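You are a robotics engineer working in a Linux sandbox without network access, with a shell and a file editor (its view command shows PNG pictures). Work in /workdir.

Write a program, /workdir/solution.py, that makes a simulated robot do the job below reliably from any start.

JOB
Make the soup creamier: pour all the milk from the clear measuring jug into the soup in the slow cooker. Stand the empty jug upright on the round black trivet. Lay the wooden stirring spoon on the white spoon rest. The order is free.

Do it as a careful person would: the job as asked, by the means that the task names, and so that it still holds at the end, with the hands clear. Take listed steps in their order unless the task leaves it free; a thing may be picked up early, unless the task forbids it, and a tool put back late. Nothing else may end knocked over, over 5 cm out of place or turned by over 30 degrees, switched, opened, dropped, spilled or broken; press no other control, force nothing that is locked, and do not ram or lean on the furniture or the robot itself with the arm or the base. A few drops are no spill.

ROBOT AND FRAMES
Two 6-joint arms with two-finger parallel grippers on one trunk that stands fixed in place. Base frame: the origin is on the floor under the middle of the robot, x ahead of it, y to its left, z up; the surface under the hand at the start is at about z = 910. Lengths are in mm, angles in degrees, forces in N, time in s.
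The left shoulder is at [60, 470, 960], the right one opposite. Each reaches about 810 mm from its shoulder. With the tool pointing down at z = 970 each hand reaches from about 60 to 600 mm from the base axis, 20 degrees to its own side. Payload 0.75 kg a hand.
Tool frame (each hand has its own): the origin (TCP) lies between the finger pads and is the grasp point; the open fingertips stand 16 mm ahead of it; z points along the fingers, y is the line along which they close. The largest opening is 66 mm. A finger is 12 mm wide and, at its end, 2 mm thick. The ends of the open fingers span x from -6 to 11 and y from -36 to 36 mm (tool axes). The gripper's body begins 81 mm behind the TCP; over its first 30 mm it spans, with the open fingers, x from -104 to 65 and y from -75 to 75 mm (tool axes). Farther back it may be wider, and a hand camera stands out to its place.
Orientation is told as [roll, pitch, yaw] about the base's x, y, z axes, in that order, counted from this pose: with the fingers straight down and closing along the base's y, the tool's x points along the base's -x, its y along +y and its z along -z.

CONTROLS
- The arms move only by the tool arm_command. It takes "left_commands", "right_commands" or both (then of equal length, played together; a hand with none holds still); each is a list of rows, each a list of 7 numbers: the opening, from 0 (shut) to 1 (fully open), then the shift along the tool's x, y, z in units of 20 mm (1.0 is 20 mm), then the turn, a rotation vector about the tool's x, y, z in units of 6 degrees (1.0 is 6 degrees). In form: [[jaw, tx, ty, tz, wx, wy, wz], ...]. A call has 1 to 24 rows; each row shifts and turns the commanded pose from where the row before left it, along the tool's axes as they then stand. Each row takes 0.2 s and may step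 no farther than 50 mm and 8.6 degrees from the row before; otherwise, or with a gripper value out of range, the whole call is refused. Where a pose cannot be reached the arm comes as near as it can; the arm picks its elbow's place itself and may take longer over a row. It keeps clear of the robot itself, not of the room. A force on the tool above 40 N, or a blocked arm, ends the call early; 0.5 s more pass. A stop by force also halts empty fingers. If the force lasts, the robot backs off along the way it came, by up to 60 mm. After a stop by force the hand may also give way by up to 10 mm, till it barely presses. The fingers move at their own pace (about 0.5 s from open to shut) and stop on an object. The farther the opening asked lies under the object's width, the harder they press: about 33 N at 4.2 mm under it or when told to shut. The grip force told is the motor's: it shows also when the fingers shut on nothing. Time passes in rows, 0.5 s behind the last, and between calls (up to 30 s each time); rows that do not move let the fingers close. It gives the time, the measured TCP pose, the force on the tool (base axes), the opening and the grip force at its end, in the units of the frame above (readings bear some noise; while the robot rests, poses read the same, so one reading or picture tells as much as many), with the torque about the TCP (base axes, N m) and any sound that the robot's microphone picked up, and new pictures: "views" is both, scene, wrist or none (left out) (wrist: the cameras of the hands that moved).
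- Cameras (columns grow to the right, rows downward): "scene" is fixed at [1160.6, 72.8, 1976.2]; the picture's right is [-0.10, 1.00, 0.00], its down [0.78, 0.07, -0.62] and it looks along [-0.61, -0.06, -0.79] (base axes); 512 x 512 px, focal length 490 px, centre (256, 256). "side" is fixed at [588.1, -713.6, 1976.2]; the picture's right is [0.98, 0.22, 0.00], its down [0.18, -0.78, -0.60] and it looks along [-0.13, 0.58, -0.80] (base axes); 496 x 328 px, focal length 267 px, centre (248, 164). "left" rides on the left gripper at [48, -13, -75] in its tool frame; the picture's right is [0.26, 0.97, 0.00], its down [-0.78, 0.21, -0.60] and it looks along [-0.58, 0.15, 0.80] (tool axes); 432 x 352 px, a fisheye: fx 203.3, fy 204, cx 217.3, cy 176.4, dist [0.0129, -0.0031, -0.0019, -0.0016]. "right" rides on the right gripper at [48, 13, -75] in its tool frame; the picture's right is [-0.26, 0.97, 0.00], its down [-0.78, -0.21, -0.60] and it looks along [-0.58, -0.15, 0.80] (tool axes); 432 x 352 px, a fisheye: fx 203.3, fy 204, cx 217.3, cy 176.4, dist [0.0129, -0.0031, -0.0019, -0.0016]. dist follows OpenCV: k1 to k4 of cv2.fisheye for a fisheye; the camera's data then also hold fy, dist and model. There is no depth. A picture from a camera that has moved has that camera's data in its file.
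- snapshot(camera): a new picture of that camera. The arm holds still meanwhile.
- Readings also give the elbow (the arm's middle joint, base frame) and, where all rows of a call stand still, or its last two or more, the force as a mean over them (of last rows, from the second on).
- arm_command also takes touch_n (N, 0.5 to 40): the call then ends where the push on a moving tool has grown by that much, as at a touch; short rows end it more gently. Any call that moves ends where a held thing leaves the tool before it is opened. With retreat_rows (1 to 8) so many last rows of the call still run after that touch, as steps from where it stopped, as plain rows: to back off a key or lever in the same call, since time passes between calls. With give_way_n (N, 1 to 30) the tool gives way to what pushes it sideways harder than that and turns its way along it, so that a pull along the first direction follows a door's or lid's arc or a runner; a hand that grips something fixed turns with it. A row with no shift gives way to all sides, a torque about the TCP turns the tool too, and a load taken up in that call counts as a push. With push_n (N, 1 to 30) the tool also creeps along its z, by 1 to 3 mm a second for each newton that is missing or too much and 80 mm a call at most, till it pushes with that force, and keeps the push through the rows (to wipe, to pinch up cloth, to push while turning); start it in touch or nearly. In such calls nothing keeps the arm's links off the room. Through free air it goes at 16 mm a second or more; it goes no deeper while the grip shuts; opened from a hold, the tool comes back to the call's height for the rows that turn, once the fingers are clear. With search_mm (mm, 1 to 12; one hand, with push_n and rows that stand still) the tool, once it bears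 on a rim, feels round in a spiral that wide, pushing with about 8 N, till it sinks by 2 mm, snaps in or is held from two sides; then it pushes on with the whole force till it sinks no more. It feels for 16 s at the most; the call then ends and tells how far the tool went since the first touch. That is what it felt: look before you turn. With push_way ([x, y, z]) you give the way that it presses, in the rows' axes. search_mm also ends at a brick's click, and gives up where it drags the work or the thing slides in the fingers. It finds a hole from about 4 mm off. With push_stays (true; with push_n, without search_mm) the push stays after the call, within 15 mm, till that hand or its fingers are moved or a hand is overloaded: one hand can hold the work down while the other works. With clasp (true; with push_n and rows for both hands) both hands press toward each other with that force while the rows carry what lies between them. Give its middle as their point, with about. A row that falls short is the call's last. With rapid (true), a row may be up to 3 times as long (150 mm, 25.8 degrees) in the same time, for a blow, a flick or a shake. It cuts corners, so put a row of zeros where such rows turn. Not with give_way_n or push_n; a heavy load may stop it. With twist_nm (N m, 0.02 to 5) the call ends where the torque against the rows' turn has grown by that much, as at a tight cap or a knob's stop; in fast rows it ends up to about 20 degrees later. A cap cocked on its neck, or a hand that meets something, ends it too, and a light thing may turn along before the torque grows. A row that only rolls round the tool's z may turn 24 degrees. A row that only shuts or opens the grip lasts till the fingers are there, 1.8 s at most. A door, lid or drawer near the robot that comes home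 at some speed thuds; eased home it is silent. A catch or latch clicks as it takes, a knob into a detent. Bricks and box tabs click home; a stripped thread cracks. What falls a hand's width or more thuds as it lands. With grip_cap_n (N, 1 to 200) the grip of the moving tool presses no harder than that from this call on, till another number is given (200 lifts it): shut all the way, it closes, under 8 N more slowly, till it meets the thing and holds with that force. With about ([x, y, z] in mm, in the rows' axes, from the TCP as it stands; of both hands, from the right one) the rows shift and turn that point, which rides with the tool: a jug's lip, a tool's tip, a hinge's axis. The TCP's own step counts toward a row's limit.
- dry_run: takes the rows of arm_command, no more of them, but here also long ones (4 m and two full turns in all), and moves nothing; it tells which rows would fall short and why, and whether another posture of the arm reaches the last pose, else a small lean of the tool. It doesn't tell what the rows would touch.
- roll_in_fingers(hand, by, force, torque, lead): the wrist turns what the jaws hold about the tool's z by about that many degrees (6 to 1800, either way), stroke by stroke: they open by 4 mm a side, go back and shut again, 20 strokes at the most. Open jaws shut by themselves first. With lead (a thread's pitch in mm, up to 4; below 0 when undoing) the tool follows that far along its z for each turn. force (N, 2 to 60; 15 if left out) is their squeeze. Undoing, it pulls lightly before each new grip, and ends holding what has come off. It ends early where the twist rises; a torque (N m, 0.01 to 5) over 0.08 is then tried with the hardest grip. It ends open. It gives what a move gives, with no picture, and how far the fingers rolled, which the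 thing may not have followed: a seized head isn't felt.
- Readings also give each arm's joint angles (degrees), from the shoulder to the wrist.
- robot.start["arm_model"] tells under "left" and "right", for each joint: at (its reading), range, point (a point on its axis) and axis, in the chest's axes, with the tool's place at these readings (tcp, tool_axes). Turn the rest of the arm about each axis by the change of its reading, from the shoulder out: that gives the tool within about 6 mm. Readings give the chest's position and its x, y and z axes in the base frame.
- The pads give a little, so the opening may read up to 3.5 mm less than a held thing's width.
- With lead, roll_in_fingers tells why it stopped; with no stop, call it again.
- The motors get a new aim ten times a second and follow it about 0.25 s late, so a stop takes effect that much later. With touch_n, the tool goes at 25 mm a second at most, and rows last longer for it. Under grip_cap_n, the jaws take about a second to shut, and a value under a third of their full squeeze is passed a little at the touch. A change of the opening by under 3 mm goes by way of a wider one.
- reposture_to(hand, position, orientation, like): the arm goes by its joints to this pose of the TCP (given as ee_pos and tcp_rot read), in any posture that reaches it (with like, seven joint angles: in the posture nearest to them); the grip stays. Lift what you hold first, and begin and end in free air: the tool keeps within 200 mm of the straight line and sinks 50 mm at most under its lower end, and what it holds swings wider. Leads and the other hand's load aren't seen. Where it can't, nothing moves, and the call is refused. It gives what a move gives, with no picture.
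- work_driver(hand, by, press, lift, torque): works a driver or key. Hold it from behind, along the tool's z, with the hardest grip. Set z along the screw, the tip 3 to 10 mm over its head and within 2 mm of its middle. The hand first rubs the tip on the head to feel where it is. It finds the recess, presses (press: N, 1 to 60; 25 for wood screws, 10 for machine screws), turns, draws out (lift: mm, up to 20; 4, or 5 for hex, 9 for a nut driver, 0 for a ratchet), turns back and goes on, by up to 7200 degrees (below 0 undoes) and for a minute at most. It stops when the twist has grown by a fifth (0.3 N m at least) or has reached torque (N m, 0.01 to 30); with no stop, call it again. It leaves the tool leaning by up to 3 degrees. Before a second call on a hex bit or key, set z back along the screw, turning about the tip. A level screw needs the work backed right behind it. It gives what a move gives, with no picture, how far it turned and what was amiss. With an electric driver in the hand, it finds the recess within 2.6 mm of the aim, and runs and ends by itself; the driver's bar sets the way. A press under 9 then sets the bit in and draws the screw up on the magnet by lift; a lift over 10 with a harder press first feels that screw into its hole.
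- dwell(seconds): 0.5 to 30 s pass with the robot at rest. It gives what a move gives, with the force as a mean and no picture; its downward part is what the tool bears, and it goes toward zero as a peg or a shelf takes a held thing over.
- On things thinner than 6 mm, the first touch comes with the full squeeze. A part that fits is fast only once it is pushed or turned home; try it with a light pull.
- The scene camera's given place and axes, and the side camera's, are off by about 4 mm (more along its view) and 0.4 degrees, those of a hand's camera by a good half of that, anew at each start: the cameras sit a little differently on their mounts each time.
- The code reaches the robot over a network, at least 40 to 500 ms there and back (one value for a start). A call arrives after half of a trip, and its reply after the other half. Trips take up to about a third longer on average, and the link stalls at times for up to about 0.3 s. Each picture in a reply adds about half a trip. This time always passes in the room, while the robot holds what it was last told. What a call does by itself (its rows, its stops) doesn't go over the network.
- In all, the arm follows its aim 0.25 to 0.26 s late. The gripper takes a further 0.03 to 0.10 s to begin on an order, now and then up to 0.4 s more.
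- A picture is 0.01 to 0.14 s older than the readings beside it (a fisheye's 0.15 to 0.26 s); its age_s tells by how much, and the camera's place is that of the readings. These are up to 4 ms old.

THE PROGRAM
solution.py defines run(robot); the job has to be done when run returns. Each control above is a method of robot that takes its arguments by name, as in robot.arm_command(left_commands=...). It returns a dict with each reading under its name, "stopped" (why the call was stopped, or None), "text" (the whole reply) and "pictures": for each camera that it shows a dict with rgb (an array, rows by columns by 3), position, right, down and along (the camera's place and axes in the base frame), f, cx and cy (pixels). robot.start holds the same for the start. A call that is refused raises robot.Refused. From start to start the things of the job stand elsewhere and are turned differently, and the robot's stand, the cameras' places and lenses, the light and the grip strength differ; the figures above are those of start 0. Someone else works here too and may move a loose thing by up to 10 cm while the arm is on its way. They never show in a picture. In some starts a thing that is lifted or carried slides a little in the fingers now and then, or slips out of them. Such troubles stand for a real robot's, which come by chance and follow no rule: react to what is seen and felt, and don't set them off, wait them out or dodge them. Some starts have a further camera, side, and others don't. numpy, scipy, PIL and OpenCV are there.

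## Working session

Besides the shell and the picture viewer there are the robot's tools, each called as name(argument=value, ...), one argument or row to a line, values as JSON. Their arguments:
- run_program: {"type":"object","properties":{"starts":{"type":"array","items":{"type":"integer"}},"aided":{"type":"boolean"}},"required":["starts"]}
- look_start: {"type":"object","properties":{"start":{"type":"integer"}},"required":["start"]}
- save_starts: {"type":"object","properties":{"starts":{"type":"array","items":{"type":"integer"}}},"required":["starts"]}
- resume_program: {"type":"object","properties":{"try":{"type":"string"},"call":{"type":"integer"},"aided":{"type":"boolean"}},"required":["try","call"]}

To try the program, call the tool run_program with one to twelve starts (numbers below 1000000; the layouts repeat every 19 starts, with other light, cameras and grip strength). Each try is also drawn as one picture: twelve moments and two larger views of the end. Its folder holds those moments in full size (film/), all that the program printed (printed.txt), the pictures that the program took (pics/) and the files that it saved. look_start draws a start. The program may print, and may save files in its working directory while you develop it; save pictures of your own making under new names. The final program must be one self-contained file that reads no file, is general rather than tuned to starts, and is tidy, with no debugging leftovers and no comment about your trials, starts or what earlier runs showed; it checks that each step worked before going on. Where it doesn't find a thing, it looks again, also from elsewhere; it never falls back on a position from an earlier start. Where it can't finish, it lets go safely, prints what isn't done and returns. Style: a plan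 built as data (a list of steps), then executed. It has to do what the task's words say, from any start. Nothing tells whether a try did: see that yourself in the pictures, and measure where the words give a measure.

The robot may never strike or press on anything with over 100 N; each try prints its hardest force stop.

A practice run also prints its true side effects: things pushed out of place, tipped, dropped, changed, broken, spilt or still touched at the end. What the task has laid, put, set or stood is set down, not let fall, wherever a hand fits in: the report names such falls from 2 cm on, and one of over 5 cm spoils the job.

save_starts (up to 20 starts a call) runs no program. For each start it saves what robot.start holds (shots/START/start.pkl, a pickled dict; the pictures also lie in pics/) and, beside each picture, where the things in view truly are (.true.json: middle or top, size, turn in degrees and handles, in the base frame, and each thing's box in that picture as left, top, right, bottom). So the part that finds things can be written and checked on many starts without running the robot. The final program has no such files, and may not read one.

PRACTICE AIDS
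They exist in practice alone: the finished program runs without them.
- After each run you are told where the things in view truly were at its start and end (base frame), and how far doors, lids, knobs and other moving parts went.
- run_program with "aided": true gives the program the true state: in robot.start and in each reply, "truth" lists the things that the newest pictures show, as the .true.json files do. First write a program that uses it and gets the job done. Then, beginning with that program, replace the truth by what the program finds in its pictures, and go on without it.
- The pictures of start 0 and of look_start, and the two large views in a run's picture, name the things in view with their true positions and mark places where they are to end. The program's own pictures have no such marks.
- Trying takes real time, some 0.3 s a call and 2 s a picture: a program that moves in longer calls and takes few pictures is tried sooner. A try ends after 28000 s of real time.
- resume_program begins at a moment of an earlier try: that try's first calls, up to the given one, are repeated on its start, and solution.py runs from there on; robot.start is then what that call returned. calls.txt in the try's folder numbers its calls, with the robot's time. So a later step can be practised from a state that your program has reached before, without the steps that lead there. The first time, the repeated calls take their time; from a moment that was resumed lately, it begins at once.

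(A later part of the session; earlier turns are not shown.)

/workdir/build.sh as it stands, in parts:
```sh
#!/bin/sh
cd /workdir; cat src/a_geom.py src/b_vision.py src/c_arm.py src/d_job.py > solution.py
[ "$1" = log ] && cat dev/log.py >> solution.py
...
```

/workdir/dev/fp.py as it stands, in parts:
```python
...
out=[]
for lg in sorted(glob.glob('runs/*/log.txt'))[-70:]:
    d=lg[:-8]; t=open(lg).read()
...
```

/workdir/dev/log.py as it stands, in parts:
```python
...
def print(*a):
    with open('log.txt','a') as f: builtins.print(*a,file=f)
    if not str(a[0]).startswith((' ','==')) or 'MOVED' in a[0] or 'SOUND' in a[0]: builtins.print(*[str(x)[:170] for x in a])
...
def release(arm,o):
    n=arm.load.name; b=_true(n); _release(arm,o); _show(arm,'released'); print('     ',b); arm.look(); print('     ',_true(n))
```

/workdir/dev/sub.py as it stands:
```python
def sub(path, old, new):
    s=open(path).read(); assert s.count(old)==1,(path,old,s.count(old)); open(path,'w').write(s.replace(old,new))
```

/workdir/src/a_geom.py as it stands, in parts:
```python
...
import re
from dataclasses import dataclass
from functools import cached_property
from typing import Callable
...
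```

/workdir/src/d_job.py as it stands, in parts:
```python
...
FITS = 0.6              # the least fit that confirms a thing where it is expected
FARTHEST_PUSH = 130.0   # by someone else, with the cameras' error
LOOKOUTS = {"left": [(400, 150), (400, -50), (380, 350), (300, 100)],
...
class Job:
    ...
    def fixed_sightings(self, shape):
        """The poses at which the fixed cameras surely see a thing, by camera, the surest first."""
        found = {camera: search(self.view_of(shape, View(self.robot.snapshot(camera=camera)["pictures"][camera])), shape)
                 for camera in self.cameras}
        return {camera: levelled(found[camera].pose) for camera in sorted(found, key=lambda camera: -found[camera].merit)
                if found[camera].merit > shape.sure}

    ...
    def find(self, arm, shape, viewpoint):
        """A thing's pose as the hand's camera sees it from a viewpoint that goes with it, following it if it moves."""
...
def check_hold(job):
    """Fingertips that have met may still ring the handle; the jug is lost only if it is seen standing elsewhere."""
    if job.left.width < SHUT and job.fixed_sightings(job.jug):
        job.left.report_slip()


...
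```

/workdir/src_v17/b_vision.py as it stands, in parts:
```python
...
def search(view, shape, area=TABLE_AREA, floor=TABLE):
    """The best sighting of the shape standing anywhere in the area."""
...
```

```bash
cd /workdir; cat > /tmp/e4.py <<'EOF'
exec(open('dev/sub.py').read())
D='src/d_job.py'; A='src/a_geom.py'
sub(D,'job.fixed_sightings(job.jug):\n        job.left.report','job.fixed_sightings(replace(job.jug, sure=BEYOND_DOUBT)):\n        job.left.report')
sub(D,'FARTHEST_PUSH = 130.0','BEYOND_DOUBT = 0.66     # a merit that the clutter of the room does not reach\nFARTHEST_PUSH = 130.0')
sub(A,'import dataclass\n','import dataclass, replace\n')
EOF
python3 /tmp/e4.py && ./build.sh log
cat > dev/jl.sh <<'EOF'
#!/bin/sh
# jl.sh RUN : compact account of the jug in each try
for d in /workdir/runs/$1_start*; do python3 - $d <<'PY'
import sys,re
t=open(sys.argv[1]+'/log.txt').read(); t=t[t.find('== pick_up_jug'):]
out=[];w=[];ti=[];step=''
for l in t.split('\n'):
    if l.startswith('=='): step=l[3:]
    elif l and not l.startswith(' '): out.append('!'+l[:60])
    m=re.search(r'left (\w+) t (\d+) \[(.*?)\].* w (\S+) q.*?(?:true \[(.*?)\] yaw (\S+) tilt (\d+) z \[(\d+)|$)',l)
    if m and m[5]:
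        if m[1]=='grasped': out.append('grasp w%s at[%s]'%(m[4],' '.join(m[5].split()[:2])))
        elif m[1]=='move': out.append('%s w%s t%s'%(step[:4],m[4],m[7]))
        else: last='down w%s t%s z%s'%(m[4],m[7],m[8])
    if m and m[1]=='released': out.append(last)
    if 'MOVED' in l or 'SOUND' in l: out.append(l.strip()[:100])
print(sys.argv[1].split('/')[-1],' | '.join(o for o in out if not o.startswith('!Done')))
PY
done
EOF
chmod +x dev/jl.sh; dev/jl.sh 049
```

```text
1244 solution.py
049_start104 grasp w6.6 at[392. 192.] | lift w6.0 t5 | lift w6.0 t5 | pour w6.0 t5 | pour w6.0 t60 | pour w5.2 t100 | pour w5.2 t100 | pour w4.3 t9 | stan w4.4 t6 | stan w4.4 t1 | down w4.4 t2 z926
049_start47 grasp w8.0 at[388.8 198.] | lift w7.9 t6 | lift w8.0 t6 | pour w8.0 t5 | pour w8.0 t62 | pour w7.7 t104 | pour w7.6 t104 | pour w7.7 t4 | stan w7.8 t6 | stan w7.7 t1 | down w7.6 t4 z925
049_start69 grasp w6.9 at[382.2 149.] | lift w6.6 t4 | lift w6.6 t4 | pour w6.6 t4 | pour w6.6 t62 | pour w6.5 t106 | pour w6.5 t105 | pour w6.0 t3 | stan w6.2 t3 | stan w5.9 t5 | down w5.9 t3 z927
```

run_program(
  starts=[61,51,74,53,26,36,48,60,13,5,38,39],
  aided=true,
)

```text
start 61: the program ran to its end; ended at 344 s after 247 calls; force stops 0; side effects: none; picture: runs/050_start61/film.png
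truly, at the start (base frame, mm): measuring jug middle [369.0, 124.0, 983.0], turned -98.0 degrees; stoneware crock middle [650.0, 250.0, 1055.0], turned 76.0 degrees; trivet middle [420.0, -80.0, 920.0], turned 90.0 degrees; wooden spoon middle [399.0, -350.0, 917.0], turned 90.0 degrees; spoon rest middle [507.0, -350.0, 925.0], turned -94.0 degrees; pepper shaker middle [360.0, -580.0, 954.0], turned 130.0 degrees; carrot piece middle [590.0, 351.0, 1094.0], turned 76.0 degrees; potato chunk middle [583.0, 311.0, 1093.0], turned 76.0 degrees; potato chunk middle [593.0, 349.0, 1072.0], turned 76.0 degrees; potato chunk middle [592.0, 311.0, 1072.0], turned 76.0 degrees; carrot piece middle [574.0, 273.0, 1093.0], turned 76.0 degrees; beef crumble middle [600.0, 313.0, 1094.0], turned 76.0 degrees; potato chunk middle [591.0, 311.0, 1040.0], turned 76.0 degrees; melting cheese piece middle [626.0, 348.0, 1097.0], turned 76.0 degrees; potato chunk middle [589.0, 275.0, 1072.0], turned 76.0 degrees; carrot piece middle [603.0, 285.0, 1094.0], turned 76.0 degrees
truly, at the end (base frame, mm): measuring jug middle [423.0, -79.0, 1001.0], turned -177.0 degrees; stoneware crock middle [650.0, 250.0, 1055.0], turned 76.0 degrees; trivet middle [420.0, -80.0, 920.0], turned 90.0 degrees; wooden spoon middle [512.0, -338.0, 931.0], turned -94.0 degrees; spoon rest middle [507.0, -350.0, 925.0], turned -94.0 degrees; pepper shaker middle [360.0, -580.0, 954.0], turned 130.0 degrees; carrot piece middle [590.0, 351.0, 1094.0], turned 76.0 degrees; potato chunk middle [583.0, 311.0, 1093.0], turned 76.0 degrees; potato chunk middle [593.0, 349.0, 1072.0], turned 76.0 degrees; potato chunk middle [592.0, 311.0, 1072.0], turned 76.0 degrees; carrot piece middle [574.0, 273.0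, 1093.0], turned 76.0 degrees; beef crumble middle [600.0, 313.0, 1094.0], turned 76.0 degrees; potato chunk middle [591.0, 311.0, 1040.0], turned 76.0 degrees; melting cheese piece middle [626.0, 348.0, 1097.0], turned 76.0 degrees; potato chunk middle [589.0, 275.0, 1072.0], turned 76.0 degrees; slow cooker cord middle [348.0, 345.0, 822.0]
truly, parts that move: left lid clip turns from 90 (shut) to 16 (open) degrees: 16 at the start, 16 to 16 on the way, 16 at the end
lay spoon: the wooden spoon slipped out of the right hand
Done: lay the spoon on the spoon rest.
Done: pour the milk into the soup and stand the jug on the trivet.

start 51: the program ran to its end; ended at 287 s after 173 calls; force stops 0; side effects: none; picture: runs/050_start51/film.png
truly, at the start (base frame, mm): measuring jug middle [342.0, 181.0, 983.0], turned -93.0 degrees; stoneware crock middle [600.0, 300.0, 1055.0], turned 76.0 degrees; trivet middle [370.0, -30.0, 920.0], turned 90.0 degrees; wooden spoon middle [349.0, -300.0, 917.0], turned 90.0 degrees; spoon rest middle [468.0, -280.0, 925.0], turned 90.0 degrees; pepper shaker middle [310.0, -530.0, 954.0], turned 130.0 degrees; potato chunk middle [533.0, 361.0, 1093.0], turned 76.0 degrees; potato chunk middle [543.0, 399.0, 1072.0], turned 76.0 degrees; carrot piece middle [524.0, 323.0, 1093.0], turned 76.0 degrees; potato chunk middle [542.0, 361.0, 1072.0], turned 76.0 degrees; beef crumble middle [550.0, 363.0, 1094.0], turned 76.0 degrees; beef chunk middle [547.0, 395.0, 1041.0], turned 76.0 degrees; melting cheese piece middle [576.0, 398.0, 1097.0], turned 76.0 degrees; potato chunk middle [539.0, 325.0, 1072.0], turned 76.0 degrees; carrot piece middle [553.0, 335.0, 1094.0], turned 76.0 degrees; potato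 chunk middle [547.0, 313.0, 1094.0], turned 76.0 degrees
truly, at the end (base frame, mm): measuring jug middle [358.0, -29.0, 1001.0], turned -177.0 degrees; stoneware crock middle [600.0, 300.0, 1055.0], turned 76.0 degrees; trivet middle [370.0, -30.0, 920.0], turned 90.0 degrees; wooden spoon middle [468.0, -290.0, 932.0], turned 91.0 degrees; spoon rest middle [468.0, -281.0, 925.0], turned 90.0 degrees; pepper shaker middle [310.0, -530.0, 954.0], turned 130.0 degrees; potato chunk middle [533.0, 361.0, 1093.0], turned 76.0 degrees; potato chunk middle [543.0, 399.0, 1072.0], turned 76.0 degrees; carrot piece middle [524.0, 323.0, 1093.0], turned 76.0 degrees; potato chunk middle [542.0, 361.0, 1072.0], turned 76.0 degrees; beef crumble middle [550.0, 363.0, 1094.0], turned 76.0 degrees; beef chunk middle [547.0, 395.0, 1041.0], turned 76.0 degrees; melting cheese piece middle [576.0, 398.0, 1097.0], turned 76.0 degrees; potato chunk middle [539.0, 325.0, 1072.0], turned 76.0 degrees; carrot piece middle [553.0, 335.0, 1094.0], turned 76.0 degrees; potato chunk middle [546.0, 313.0, 1094.0], turned 76.0 degrees
truly, parts that move: left lid clip turns from 90 (shut) to 16 (open) degrees: 16 at the start, 16 to 16 on the way, 16 at the end
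Done: lay the spoon on the spoon rest.
Done: pour the milk into the soup and stand the jug on the trivet.

start 74: the program ran to its end; ended at 329 s after 227 calls; force stops 0; side effects: none; picture: runs/050_start74/film.png
truly, at the start (base frame, mm): measuring jug middle [380.0, 165.0, 983.0], turned 90.0 degrees; stoneware crock middle [650.0, 250.0, 1055.0], turned 76.0 degrees; trivet middle [420.0, -80.0, 920.0], turned 90.0 degrees; wooden spoon middle [341.0, -368.0, 916.0], turned -92.0 degrees; spoon rest middle [520.0, -344.0, 925.0], turned -78.0 degrees; pepper shaker middle [360.0, -580.0, 954.0], turned 130.0 degrees; carrot piece middle [590.0, 351.0, 1094.0], turned 76.0 degrees; potato chunk middle [583.0, 311.0, 1093.0], turned 76.0 degrees; potato chunk middle [593.0, 349.0, 1072.0], turned 76.0 degrees; potato chunk middle [592.0, 311.0, 1072.0], turned 76.0 degrees; carrot piece middle [574.0, 273.0, 1093.0], turned 76.0 degrees; beef crumble middle [600.0, 313.0, 1094.0], turned 76.0 degrees; potato chunk middle [591.0, 311.0, 1040.0], turned 76.0 degrees; melting cheese piece middle [626.0, 348.0, 1097.0], turned 76.0 degrees; potato chunk middle [589.0, 275.0, 1072.0], turned 76.0 degrees; carrot piece middle [603.0, 285.0, 1094.0], turned 76.0 degrees
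truly, at the end (base frame, mm): measuring jug middle [425.0, -66.0, 1001.0], turned 62.0 degrees; stoneware crock middle [650.0, 250.0, 1055.0], turned 76.0 degrees; trivet middle [420.0, -80.0, 920.0], turned 90.0 degrees; wooden spoon middle [517.0, -329.0, 931.0], turned -78.0 degrees; spoon rest middle [518.0, -343.0, 925.0], turned -79.0 degrees; pepper shaker middle [360.0, -580.0, 954.0], turned 130.0 degrees; carrot piece middle [590.0, 351.0, 1094.0], turned 76.0 degrees; potato chunk middle [583.0, 311.0, 1093.0], turned 76.0 degrees; potato chunk middle [593.0, 349.0, 1072.0], turned 76.0 degrees; potato chunk middle [592.0, 311.0, 1072.0], turned 76.0 degrees; carrot piece middle [574.0, 273.0, 1093.0], turned 76.0 degrees; beef crumble middle [600.0, 313.0, 1094.0], turned 76.0 degrees; potato chunk middle [591.0, 311.0, 1040.0], turned 76.0 degrees; melting cheese piece middle [626.0, 348.0, 1097.0], turned 76.0 degrees; potato chunk middle [589.0, 275.0, 1072.0], turned 76.0 degrees; carrot piece middle [603.0, 285.0, 1094.0], turned 76.0 degrees
truly, parts that move: left lid clip turns from 90 (shut) to 16 (open) degrees: 16 at the start, 16 to 16 on the way, 16 at the end; right lid clip turns from 90 (shut) to 16 (open) degrees: 16 at the start, 16 to 16 on the way, 16 at the end
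lay spoon: the wooden spoon slipped out of the right hand
Done: lay the spoon on the spoon rest.
Done: pour the milk into the soup and stand the jug on the trivet.

start 53: the program ran to its end; ended at 259 s after 167 calls; force stops 0; side effects: none; picture: runs/050_start53/film.png
truly, at the start (base frame, mm): measuring jug middle [369.0, 184.0, 983.0], turned -103.0 degrees; stoneware crock middle [650.0, 300.0, 1055.0], turned 76.0 degrees; trivet middle [420.0, -30.0, 920.0], turned 90.0 degrees; wooden spoon middle [399.0, -300.0, 917.0], turned 90.0 degrees; spoon rest middle [527.0, -319.0, 925.0], turned 101.0 degrees; pepper shaker middle [360.0, -530.0, 954.0], turned 130.0 degrees; carrot piece middle [590.0, 401.0, 1094.0], turned 76.0 degrees; potato chunk middle [583.0, 361.0, 1093.0], turned 76.0 degrees; potato chunk middle [593.0, 399.0, 1072.0], turned 76.0 degrees; carrot piece middle [574.0, 323.0, 1093.0], turned 76.0 degrees; potato chunk middle [592.0, 361.0, 1072.0], turned 76.0 degrees; beef crumble middle [600.0, 363.0, 1094.0], turned 76.0 degrees; beef chunk middle [597.0, 395.0, 1041.0], turned 76.0 degrees; potato chunk middle [591.0, 361.0, 1040.0], turned 76.0 degrees; potato chunk middle [589.0, 325.0, 1072.0], turned 76.0 degrees; carrot piece middle [603.0, 335.0, 1094.0], turned 76.0 degrees
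truly, at the end (base frame, mm): measuring jug middle [407.0, -31.0, 1001.0], turned -173.0 degrees; stoneware crock middle [650.0, 300.0, 1055.0], turned 76.0 degrees; trivet middle [420.0, -30.0, 920.0], turned 90.0 degrees; wooden spoon middle [531.0, -333.0, 931.0], turned 101.0 degrees; spoon rest middle [527.0, -318.0, 925.0], turned 100.0 degrees; pepper shaker middle [360.0, -530.0, 954.0], turned 130.0 degrees; carrot piece middle [590.0, 401.0, 1094.0], turned 76.0 degrees; potato chunk middle [583.0, 361.0, 1093.0], turned 76.0 degrees; potato chunk middle [593.0, 399.0, 1072.0], turned 76.0 degrees; carrot piece middle [574.0, 323.0, 1093.0], turned 76.0 degrees; potato chunk middle [592.0, 361.0, 1072.0], turned 76.0 degrees; beef crumble middle [600.0, 363.0, 1094.0], turned 76.0 degrees; beef chunk middle [597.0, 395.0, 1041.0], turned 76.0 degrees; carrot piece middle [600.0, 347.0, 1089.0], turned 90.0 degrees; potato chunk middle [591.0, 361.0, 1040.0], turned 76.0 degrees; potato chunk middle [589.0, 325.0, 1072.0], turned 76.0 degrees
truly, parts that move: left lid clip turns from 90 (shut) to 16 (open) degrees: 16 at the start, 16 to 16 on the way, 16 at the end
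Done: lay the spoon on the spoon rest.
Done: pour the milk into the soup and stand the jug on the trivet.

start 26: the program ran to its end; ended at 238 s after 161 calls; force stops 0; side effects: none; picture: runs/050_start26/film.png
truly, at the start (base frame, mm): measuring jug middle [380.0, 165.0, 983.0], turned 90.0 degrees; stoneware crock middle [650.0, 250.0, 1055.0], turned 76.0 degrees; trivet middle [420.0, -80.0, 920.0], turned 90.0 degrees; wooden spoon middle [399.0, -350.0, 917.0], turned 90.0 degrees; spoon rest middle [522.0, -301.0, 925.0], turned -77.0 degrees; pepper shaker middle [360.0, -580.0, 954.0], turned 130.0 degrees; carrot piece middle [590.0, 351.0, 1094.0], turned 76.0 degrees; potato chunk middle [583.0, 311.0, 1093.0], turned 76.0 degrees; potato chunk middle [593.0, 349.0, 1072.0], turned 76.0 degrees; potato chunk middle [592.0, 311.0, 1072.0], turned 76.0 degrees; carrot piece middle [574.0, 273.0, 1093.0], turned 76.0 degrees; beef crumble middle [600.0, 313.0, 1094.0], turned 76.0 degrees; potato chunk middle [591.0, 311.0, 1040.0], turned 76.0 degrees; potato chunk middle [589.0, 275.0, 1072.0], turned 76.0 degrees; slow cooker cord middle [348.0, 345.0, 822.0]; potato chunk middle [597.0, 263.0, 1094.0], turned 76.0 degrees
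truly, at the end (base frame, mm): measuring jug middle [415.0, -62.0, 1001.0], turned 61.0 degrees; stoneware crock middle [650.0, 250.0, 1055.0], turned 76.0 degrees; trivet middle [419.0, -82.0, 920.0], turned 91.0 degrees; wooden spoon middle [518.0, -285.0, 935.0], turned -76.0 degrees; spoon rest middle [521.0, -301.0, 925.0], turned -76.0 degrees; pepper shaker middle [360.0, -580.0, 954.0], turned 130.0 degrees; carrot piece middle [590.0, 351.0, 1094.0], turned 76.0 degrees; potato chunk middle [583.0, 311.0, 1093.0], turned 76.0 degrees; potato chunk middle [593.0, 349.0, 1072.0], turned 76.0 degrees; potato chunk middle [592.0, 311.0, 1072.0], turned 76.0 degrees; carrot piece middle [574.0, 273.0, 1093.0], turned 76.0 degrees; beef crumble middle [600.0, 313.0, 1094.0], turned 76.0 degrees; potato chunk middle [591.0, 311.0, 1040.0], turned 76.0 degrees; slow cooker cord middle [348.0, 345.0, 822.0]; potato chunk middle [589.0, 275.0, 1072.0], turned 76.0 degrees; potato chunk middle [597.0, 263.0, 1094.0], turned 76.0 degrees
truly, parts that move: left lid clip turns from 90 (shut) to 16 (open) degrees: 16 at the start, 16 to 16 on the way, 16 at the end; right lid clip turns from 90 (shut) to 16 (open) degrees: 16 at the start, 16 to 16 on the way, 16 at the end
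Done: lay the spoon on the spoon rest.
Done: pour the milk into the soup and stand the jug on the trivet.

start 36: the program ran to its end; ended at 294 s after 219 calls; force stops 0; side effects: none; picture: runs/050_start36/film.png
truly, at the start (base frame, mm): measuring jug middle [380.0, 165.0, 983.0], turned 90.0 degrees; stoneware crock middle [650.0, 250.0, 1055.0], turned 76.0 degrees; trivet middle [420.0, -80.0, 920.0], turned 90.0 degrees; wooden spoon middle [341.0, -368.0, 916.0], turned -92.0 degrees; spoon rest middle [520.0, -344.0, 925.0], turned -78.0 degrees; pepper shaker middle [360.0, -580.0, 954.0], turned 130.0 degrees; carrot piece middle [590.0, 351.0, 1094.0], turned 76.0 degrees; potato chunk middle [583.0, 311.0, 1093.0], turned 76.0 degrees; potato chunk middle [593.0, 349.0, 1072.0], turned 76.0 degrees; potato chunk middle [592.0, 311.0, 1072.0], turned 76.0 degrees; carrot piece middle [574.0, 273.0, 1093.0], turned 76.0 degrees; beef chunk middle [597.0, 345.0, 1041.0], turned 76.0 degrees; beef crumble middle [600.0, 313.0, 1094.0], turned 76.0 degrees; potato chunk middle [591.0, 311.0, 1040.0], turned 76.0 degrees; melting cheese piece middle [626.0, 348.0, 1097.0], turned 76.0 degrees; potato chunk middle [589.0, 275.0, 1072.0], turned 76.0 degrees
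truly, at the end (base frame, mm): measuring jug middle [428.0, -73.0, 1001.0], turned 63.0 degrees; stoneware crock middle [650.0, 250.0, 1055.0], turned 76.0 degrees; trivet middle [420.0, -80.0, 920.0], turned 90.0 degrees; wooden spoon middle [515.0, -326.0, 932.0], turned -77.0 degrees; spoon rest middle [519.0, -344.0, 925.0], turned -78.0 degrees; pepper shaker middle [360.0, -580.0, 954.0], turned 130.0 degrees; carrot piece middle [590.0, 351.0, 1094.0], turned 76.0 degrees; potato chunk middle [583.0, 311.0, 1093.0], turned 76.0 degrees; potato chunk middle [593.0, 349.0, 1072.0], turned 76.0 degrees; potato chunk middle [592.0, 311.0, 1072.0], turned 76.0 degrees; carrot piece middle [574.0, 273.0, 1093.0], turned 76.0 degrees; beef chunk middle [597.0, 345.0, 1041.0], turned 76.0 degrees; beef crumble middle [600.0, 313.0, 1094.0], turned 76.0 degrees; potato chunk middle [591.0, 311.0, 1040.0], turned 76.0 degrees; melting cheese piece middle [626.0, 348.0, 1097.0], turned 76.0 degrees; potato chunk middle [589.0, 275.0, 1072.0], turned 76.0 degrees
truly, parts that move: left lid clip turns from 90 (shut) to 16 (open) degrees: 16 at the start, 16 to 16 on the way, 16 at the end; right lid clip turns from 90 (shut) to 16 (open) degrees: 16 at the start, 16 to 16 on the way, 16 at the end
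lay spoon: the wooden spoon slipped out of the right hand
Done: lay the spoon on the spoon rest.
Done: pour the milk into the soup and stand the jug on the trivet.

start 48: the program ran to its end; ended at 275 s after 165 calls; force stops 0; side effects: none; picture: runs/050_start48/film.png
truly, at the start (base frame, mm): measuring jug middle [336.0, 176.0, 983.0], turned -95.0 degrees; stoneware crock middle [600.0, 300.0, 1055.0], turned 76.0 degrees; trivet middle [370.0, -30.0, 920.0], turned 90.0 degrees; wooden spoon middle [349.0, -300.0, 917.0], turned 90.0 degrees; spoon rest middle [459.0, -333.0, 925.0], turned 85.0 degrees; pepper shaker middle [310.0, -530.0, 954.0], turned 130.0 degrees; potato chunk middle [533.0, 361.0, 1093.0], turned 76.0 degrees; potato chunk middle [543.0, 399.0, 1072.0], turned 76.0 degrees; carrot piece middle [524.0, 323.0, 1093.0], turned 76.0 degrees; potato chunk middle [542.0, 361.0, 1072.0], turned 76.0 degrees; beef crumble middle [550.0, 363.0, 1094.0], turned 76.0 degrees; beef chunk middle [547.0, 395.0, 1041.0], turned 76.0 degrees; potato chunk middle [541.0, 361.0, 1040.0], turned 76.0 degrees; melting cheese piece middle [576.0, 398.0, 1097.0], turned 76.0 degrees; carrot piece middle [553.0, 335.0, 1094.0], turned 76.0 degrees; potato chunk middle [539.0, 325.0, 1072.0], turned 76.0 degrees
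truly, at the end (base frame, mm): measuring jug middle [344.0, -40.0, 1001.0], turned 174.0 degrees; stoneware crock middle [600.0, 300.0, 1055.0], turned 76.0 degrees; trivet middle [370.0, -30.0, 920.0], turned 90.0 degrees; wooden spoon middle [458.0, -352.0, 932.0], turned 86.0 degrees; spoon rest middle [456.0, -333.0, 925.0], turned 86.0 degrees; pepper shaker middle [310.0, -530.0, 954.0], turned 130.0 degrees; potato chunk middle [533.0, 361.0, 1093.0], turned 76.0 degrees; potato chunk middle [543.0, 399.0, 1072.0], turned 76.0 degrees; carrot piece middle [524.0, 323.0, 1093.0], turned 76.0 degrees; potato chunk middle [542.0, 361.0, 1072.0], turned 76.0 degrees; beef crumble middle [550.0, 363.0, 1094.0], turned 76.0 degrees; beef chunk middle [547.0, 395.0, 1041.0], turned 76.0 degrees; potato chunk middle [541.0, 361.0, 1040.0], turned 76.0 degrees; melting cheese piece middle [576.0, 398.0, 1097.0], turned 76.0 degrees; carrot piece middle [553.0, 335.0, 1094.0], turned 76.0 degrees; potato chunk middle [539.0, 325.0, 1072.0], turned 76.0 degrees
truly, parts that move: left lid clip turns from 90 (shut) to 16 (open) degrees: 16 at the start, 16 to 16 on the way, 16 at the end
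Done: lay the spoon on the spoon rest.
Done: pour the milk into the soup and stand the jug on the trivet.

start 60: the program ran to its end; ended at 226 s after 163 calls; force stops 0; side effects: none; picture: runs/050_start60/film.png
truly, at the start (base frame, mm): measuring jug middle [330.0, 215.0, 983.0], turned 90.0 degrees; stoneware crock middle [600.0, 300.0, 1055.0], turned 76.0 degrees; trivet middle [370.0, -30.0, 920.0], turned 90.0 degrees; wooden spoon middle [349.0, -300.0, 917.0], turned 90.0 degrees; spoon rest middle [484.0, -317.0, 925.0], turned -90.0 degrees; pepper shaker middle [310.0, -530.0, 954.0], turned 130.0 degrees; carrot piece middle [540.0, 401.0, 1094.0], turned 76.0 degrees; potato chunk middle [533.0, 361.0, 1093.0], turned 76.0 degrees; potato chunk middle [543.0, 399.0, 1072.0], turned 76.0 degrees; carrot piece middle [524.0, 323.0, 1093.0], turned 76.0 degrees; potato chunk middle [542.0, 361.0, 1072.0], turned 76.0 degrees; beef crumble middle [550.0, 363.0, 1094.0], turned 76.0 degrees; beef chunk middle [547.0, 395.0, 1041.0], turned 76.0 degrees; potato chunk middle [541.0, 361.0, 1040.0], turned 76.0 degrees; melting cheese piece middle [576.0, 398.0, 1097.0], turned 76.0 degrees; potato chunk middle [539.0, 325.0, 1072.0], turned 76.0 degrees
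truly, at the end (base frame, mm): measuring jug middle [378.0, -19.0, 1001.0], turned 62.0 degrees; stoneware crock middle [600.0, 300.0, 1055.0], turned 76.0 degrees; trivet middle [370.0, -30.0, 920.0], turned 90.0 degrees; wooden spoon middle [485.0, -298.0, 932.0], turned -90.0 degrees; spoon rest middle [483.0, -317.0, 925.0], turned -90.0 degrees; pepper shaker middle [310.0, -530.0, 954.0], turned 130.0 degrees; carrot piece middle [540.0, 401.0, 1094.0], turned 76.0 degrees; potato chunk middle [533.0, 361.0, 1093.0], turned 76.0 degrees; potato chunk middle [543.0, 399.0, 1072.0], turned 76.0 degrees; carrot piece middle [524.0, 323.0, 1093.0], turned 76.0 degrees; potato chunk middle [542.0, 361.0, 1072.0], turned 76.0 degrees; beef crumble middle [550.0, 363.0, 1094.0], turned 76.0 degrees; beef chunk middle [547.0, 395.0, 1041.0], turned 76.0 degrees; potato chunk middle [541.0, 361.0, 1040.0], turned 76.0 degrees; melting cheese piece middle [576.0, 398.0, 1097.0], turned 76.0 degrees; potato chunk middle [539.0, 325.0, 1072.0], turned 76.0 degrees
truly, parts that move: left lid clip turns from 90 (shut) to 16 (open) degrees: 16 at the start, 16 to 16 on the way, 16 at the end; right lid clip turns from 90 (shut) to 16 (open) degrees: 16 at the start, 16 to 16 on the way, 16 at the end
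Done: lay the spoon on the spoon rest.
Done: pour the milk into the soup and stand the jug on the trivet.

start 13: the program ran to its end; ended at 245 s after 164 calls; force stops 0; side effects: none; picture: runs/050_start13/film.png
truly, at the start (base frame, mm): measuring jug middle [342.0, 181.0, 983.0], turned -93.0 degrees; stoneware crock middle [600.0, 300.0, 1055.0], turned 76.0 degrees; trivet middle [370.0, -30.0, 920.0], turned 90.0 degrees; wooden spoon middle [349.0, -300.0, 917.0], turned 90.0 degrees; spoon rest middle [468.0, -280.0, 925.0], turned 90.0 degrees; pepper shaker middle [310.0, -530.0, 954.0], turned 130.0 degrees; carrot piece middle [540.0, 401.0, 1094.0], turned 76.0 degrees; potato chunk middle [533.0, 361.0, 1093.0], turned 76.0 degrees; potato chunk middle [543.0, 399.0, 1072.0], turned 76.0 degrees; carrot piece middle [524.0, 323.0, 1093.0], turned 76.0 degrees; potato chunk middle [542.0, 361.0, 1072.0], turned 76.0 degrees; beef crumble middle [550.0, 363.0, 1094.0], turned 76.0 degrees; melting cheese piece middle [576.0, 398.0, 1097.0], turned 76.0 degrees; potato chunk middle [539.0, 325.0, 1072.0], turned 76.0 degrees; carrot piece middle [553.0, 335.0, 1094.0], turned 76.0 degrees; potato chunk middle [547.0, 313.0, 1094.0], turned 76.0 degrees
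truly, at the end (base frame, mm): measuring jug middle [364.0, -30.0, 1001.0], turned -175.0 degrees; stoneware crock middle [600.0, 300.0, 1055.0], turned 76.0 degrees; trivet middle [370.0, -30.0, 920.0], turned 90.0 degrees; wooden spoon middle [469.0, -298.0, 932.0], turned 91.0 degrees; spoon rest middle [468.0, -281.0, 925.0], turned 90.0 degrees; pepper shaker middle [310.0, -530.0, 954.0], turned 130.0 degrees; carrot piece middle [540.0, 401.0, 1094.0], turned 76.0 degrees; potato chunk middle [533.0, 361.0, 1093.0], turned 76.0 degrees; potato chunk middle [543.0, 399.0, 1072.0], turned 76.0 degrees; carrot piece middle [524.0, 323.0, 1093.0], turned 76.0 degrees; potato chunk middle [542.0, 361.0, 1072.0], turned 76.0 degrees; beef crumble middle [550.0, 363.0, 1094.0], turned 76.0 degrees; melting cheese piece middle [576.0, 398.0, 1097.0], turned 76.0 degrees; potato chunk middle [539.0, 325.0, 1072.0], turned 76.0 degrees; carrot piece middle [553.0, 335.0, 1094.0], turned 76.0 degrees; potato chunk middle [546.0, 313.0, 1094.0], turned 76.0 degrees
truly, parts that move: left lid clip turns from 90 (shut) to 16 (open) degrees: 16 at the start, 16 to 16 on the way, 16 at the end
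Done: lay the spoon on the spoon rest.
Done: pour the milk into the soup and stand the jug on the trivet.

start 5: the program ran to its end; ended at 265 s after 206 calls; force stops 1, the hardest at 40 N; side effects: none; picture: runs/050_start5/film.png
truly, at the start (base frame, mm): measuring jug middle [337.0, 74.0, 983.0], turned -87.0 degrees; stoneware crock middle [600.0, 200.0, 1055.0], turned 76.0 degrees; trivet middle [370.0, -130.0, 920.0], turned 90.0 degrees; wooden spoon middle [329.0, -405.0, 917.0], turned 80.0 degrees; spoon rest middle [488.0, -404.0, 925.0], turned -95.0 degrees; pepper shaker middle [310.0, -630.0, 954.0], turned 130.0 degrees; carrot piece middle [540.0, 301.0, 1094.0], turned 76.0 degrees; potato chunk middle [543.0, 299.0, 1072.0], turned 76.0 degrees; potato chunk middle [533.0, 261.0, 1093.0], turned 76.0 degrees; potato chunk middle [542.0, 261.0, 1072.0], turned 76.0 degrees; melting cheese piece middle [576.0, 298.0, 1097.0], turned 76.0 degrees; beef crumble middle [550.0, 263.0, 1094.0], turned 76.0 degrees; carrot piece middle [524.0, 223.0, 1093.0], turned 76.0 degrees; potato chunk middle [541.0, 261.0, 1040.0], turned 76.0 degrees; potato chunk middle [603.0, 316.0, 1100.0], turned 76.0 degrees; potato chunk middle [580.0, 288.0, 1071.0], turned 76.0 degrees
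truly, at the end (base frame, mm): measuring jug middle [361.0, -130.0, 1001.0], turned 179.0 degrees; stoneware crock middle [600.0, 200.0, 1055.0], turned 76.0 degrees; trivet middle [370.0, -130.0, 920.0], turned 90.0 degrees; wooden spoon middle [498.0, -392.0, 932.0], turned -93.0 degrees; spoon rest middle [498.0, -404.0, 925.0], turned -95.0 degrees; pepper shaker middle [310.0, -630.0, 954.0], turned 130.0 degrees; carrot piece middle [540.0, 301.0, 1094.0], turned 76.0 degrees; potato chunk middle [543.0, 299.0, 1072.0], turned 76.0 degrees; potato chunk middle [533.0, 261.0, 1093.0], turned 76.0 degrees; potato chunk middle [542.0, 261.0, 1072.0], turned 76.0 degrees; melting cheese piece middle [576.0, 298.0, 1097.0], turned 76.0 degrees; beef crumble middle [550.0, 263.0, 1094.0], turned 76.0 degrees; carrot piece middle [524.0, 223.0, 1093.0], turned 76.0 degrees; potato chunk middle [541.0, 261.0, 1040.0], turned 76.0 degrees; potato chunk middle [603.0, 316.0, 1100.0], turned 76.0 degrees; potato chunk middle [586.0, 278.0, 1099.0], turned 76.0 degrees
truly, parts that move: left lid clip turns from 90 (shut) to 16 (open) degrees: 16 at the start, 16 to 16 on the way, 16 at the end
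lay spoon: the right arm did not get there: stopped in row 1 (right hand): the force on the tool passed its limit at 40 N (the readings are from after the stop); the comm
Done: lay the spoon on the spoon rest.
Done: pour the milk into the soup and stand the jug on the trivet.

start 38: the program ran to its end; ended at 250 s after 162 calls; force stops 0; side effects: none; picture: runs/050_start38/film.png
truly, at the start (base frame, mm): measuring jug middle [380.0, 165.0, 983.0], turned 90.0 degrees; stoneware crock middle [650.0, 250.0, 1055.0], turned 76.0 degrees; trivet middle [420.0, -80.0, 920.0], turned 90.0 degrees; wooden spoon middle [391.0, -369.0, 917.0], turned 104.0 degrees; spoon rest middle [526.0, -372.0, 925.0], turned 87.0 degrees; pepper shaker middle [360.0, -580.0, 954.0], turned 130.0 degrees; potato chunk middle [583.0, 311.0, 1093.0], turned 76.0 degrees; potato chunk middle [593.0, 349.0, 1072.0], turned 76.0 degrees; potato chunk middle [592.0, 311.0, 1072.0], turned 76.0 degrees; carrot piece middle [574.0, 273.0, 1093.0], turned 76.0 degrees; beef crumble middle [600.0, 313.0, 1094.0], turned 76.0 degrees; potato chunk middle [591.0, 311.0, 1040.0], turned 76.0 degrees; melting cheese piece middle [626.0, 348.0, 1097.0], turned 76.0 degrees; potato chunk middle [589.0, 275.0, 1072.0], turned 76.0 degrees; carrot piece middle [603.0, 285.0, 1094.0], turned 76.0 degrees; slow cooker cord middle [348.0, 345.0, 822.0]
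truly, at the end (base frame, mm): measuring jug middle [427.0, -66.0, 1001.0], turned 71.0 degrees; stoneware crock middle [650.0, 250.0, 1055.0], turned 76.0 degrees; trivet middle [420.0, -81.0, 920.0], turned 90.0 degrees; wooden spoon middle [521.0, -385.0, 931.0], turned 87.0 degrees; spoon rest middle [524.0, -372.0, 925.0], turned 87.0 degrees; pepper shaker middle [360.0, -580.0, 954.0], turned 130.0 degrees; potato chunk middle [583.0, 311.0, 1093.0], turned 76.0 degrees; potato chunk middle [593.0, 349.0, 1072.0], turned 76.0 degrees; potato chunk middle [592.0, 311.0, 1072.0], turned 76.0 degrees; carrot piece middle [574.0, 273.0, 1093.0], turned 76.0 degrees; beef crumble middle [600.0, 313.0, 1094.0], turned 76.0 degrees; potato chunk middle [591.0, 311.0, 1040.0], turned 76.0 degrees; melting cheese piece middle [626.0, 348.0, 1097.0], turned 76.0 degrees; potato chunk middle [589.0, 275.0, 1072.0], turned 76.0 degrees; carrot piece middle [603.0, 285.0, 1094.0], turned 76.0 degrees; slow cooker cord middle [348.0, 345.0, 822.0]
truly, parts that move: left lid clip turns from 90 (shut) to 16 (open) degrees: 16 at the start, 16 to 16 on the way, 16 at the end; right lid clip turns from 90 (shut) to 16 (open) degrees: 16 at the start, 16 to 16 on the way, 16 at the end
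Done: lay the spoon on the spoon rest.
Done: pour the milk into the soup and stand the jug on the trivet.

start 39: the program ran to its end; ended at 252 s after 176 calls; force stops 0; side effects: none; picture: runs/050_start39/film.png
truly, at the start (base frame, mm): measuring jug middle [430.0, 215.0, 983.0], turned 90.0 degrees; stoneware crock middle [700.0, 300.0, 1055.0], turned 76.0 degrees; trivet middle [470.0, -30.0, 920.0], turned 90.0 degrees; wooden spoon middle [449.0, -300.0, 917.0], turned 90.0 degrees; spoon rest middle [595.0, -327.0, 925.0], turned -89.0 degrees; pepper shaker middle [410.0, -530.0, 954.0], turned 130.0 degrees; potato chunk middle [633.0, 361.0, 1093.0], turned 76.0 degrees; slow cooker cord middle [398.0, 395.0, 822.0]; carrot piece middle [624.0, 323.0, 1093.0], turned 76.0 degrees; potato chunk middle [642.0, 361.0, 1072.0], turned 76.0 degrees; beef crumble middle [650.0, 363.0, 1094.0], turned 76.0 degrees; striped soup bowl middle [525.0, -675.0, 934.0], turned 90.0 degrees; potato chunk middle [639.0, 325.0, 1072.0], turned 76.0 degrees; carrot piece middle [653.0, 335.0, 1094.0], turned 76.0 degrees; potato chunk middle [647.0, 313.0, 1094.0], turned 76.0 degrees; melting cheese piece middle [676.0, 398.0, 1097.0], turned 76.0 degrees
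truly, at the end (base frame, mm): measuring jug middle [476.0, -26.0, 1001.0], turned 67.0 degrees; stoneware crock middle [700.0, 300.0, 1055.0], turned 76.0 degrees; trivet middle [470.0, -30.0, 920.0], turned 90.0 degrees; wooden spoon middle [590.0, -318.0, 932.0], turned -88.0 degrees; spoon rest middle [595.0, -327.0, 925.0], turned -88.0 degrees; pepper shaker middle [410.0, -530.0, 954.0], turned 130.0 degrees; potato chunk middle [633.0, 361.0, 1093.0], turned 76.0 degrees; slow cooker cord middle [398.0, 395.0, 822.0]; carrot piece middle [624.0, 323.0, 1093.0], turned 76.0 degrees; potato chunk middle [642.0, 361.0, 1072.0], turned 76.0 degrees; beef crumble middle [650.0, 363.0, 1094.0], turned 76.0 degrees; striped soup bowl middle [525.0, -675.0, 934.0], turned 90.0 degrees; potato chunk middle [639.0, 325.0, 1072.0], turned 76.0 degrees; carrot piece middle [653.0, 335.0, 1094.0], turned 76.0 degrees; potato chunk middle [646.0, 313.0, 1094.0], turned 76.0 degrees; beef chunk middle [638.0, 326.0, 1044.0], turned 76.0 degrees
truly, parts that move: left lid clip turns from 90 (shut) to 16 (open) degrees: 16 at the start, 16 to 16 on the way, 16 at the end; right lid clip turns from 90 (shut) to 16 (open) degrees: 16 at the start, 16 to 16 on the way, 16 at the end
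Done: lay the spoon on the spoon rest.
Done: pour the milk into the soup and stand the jug on the trivet.
```

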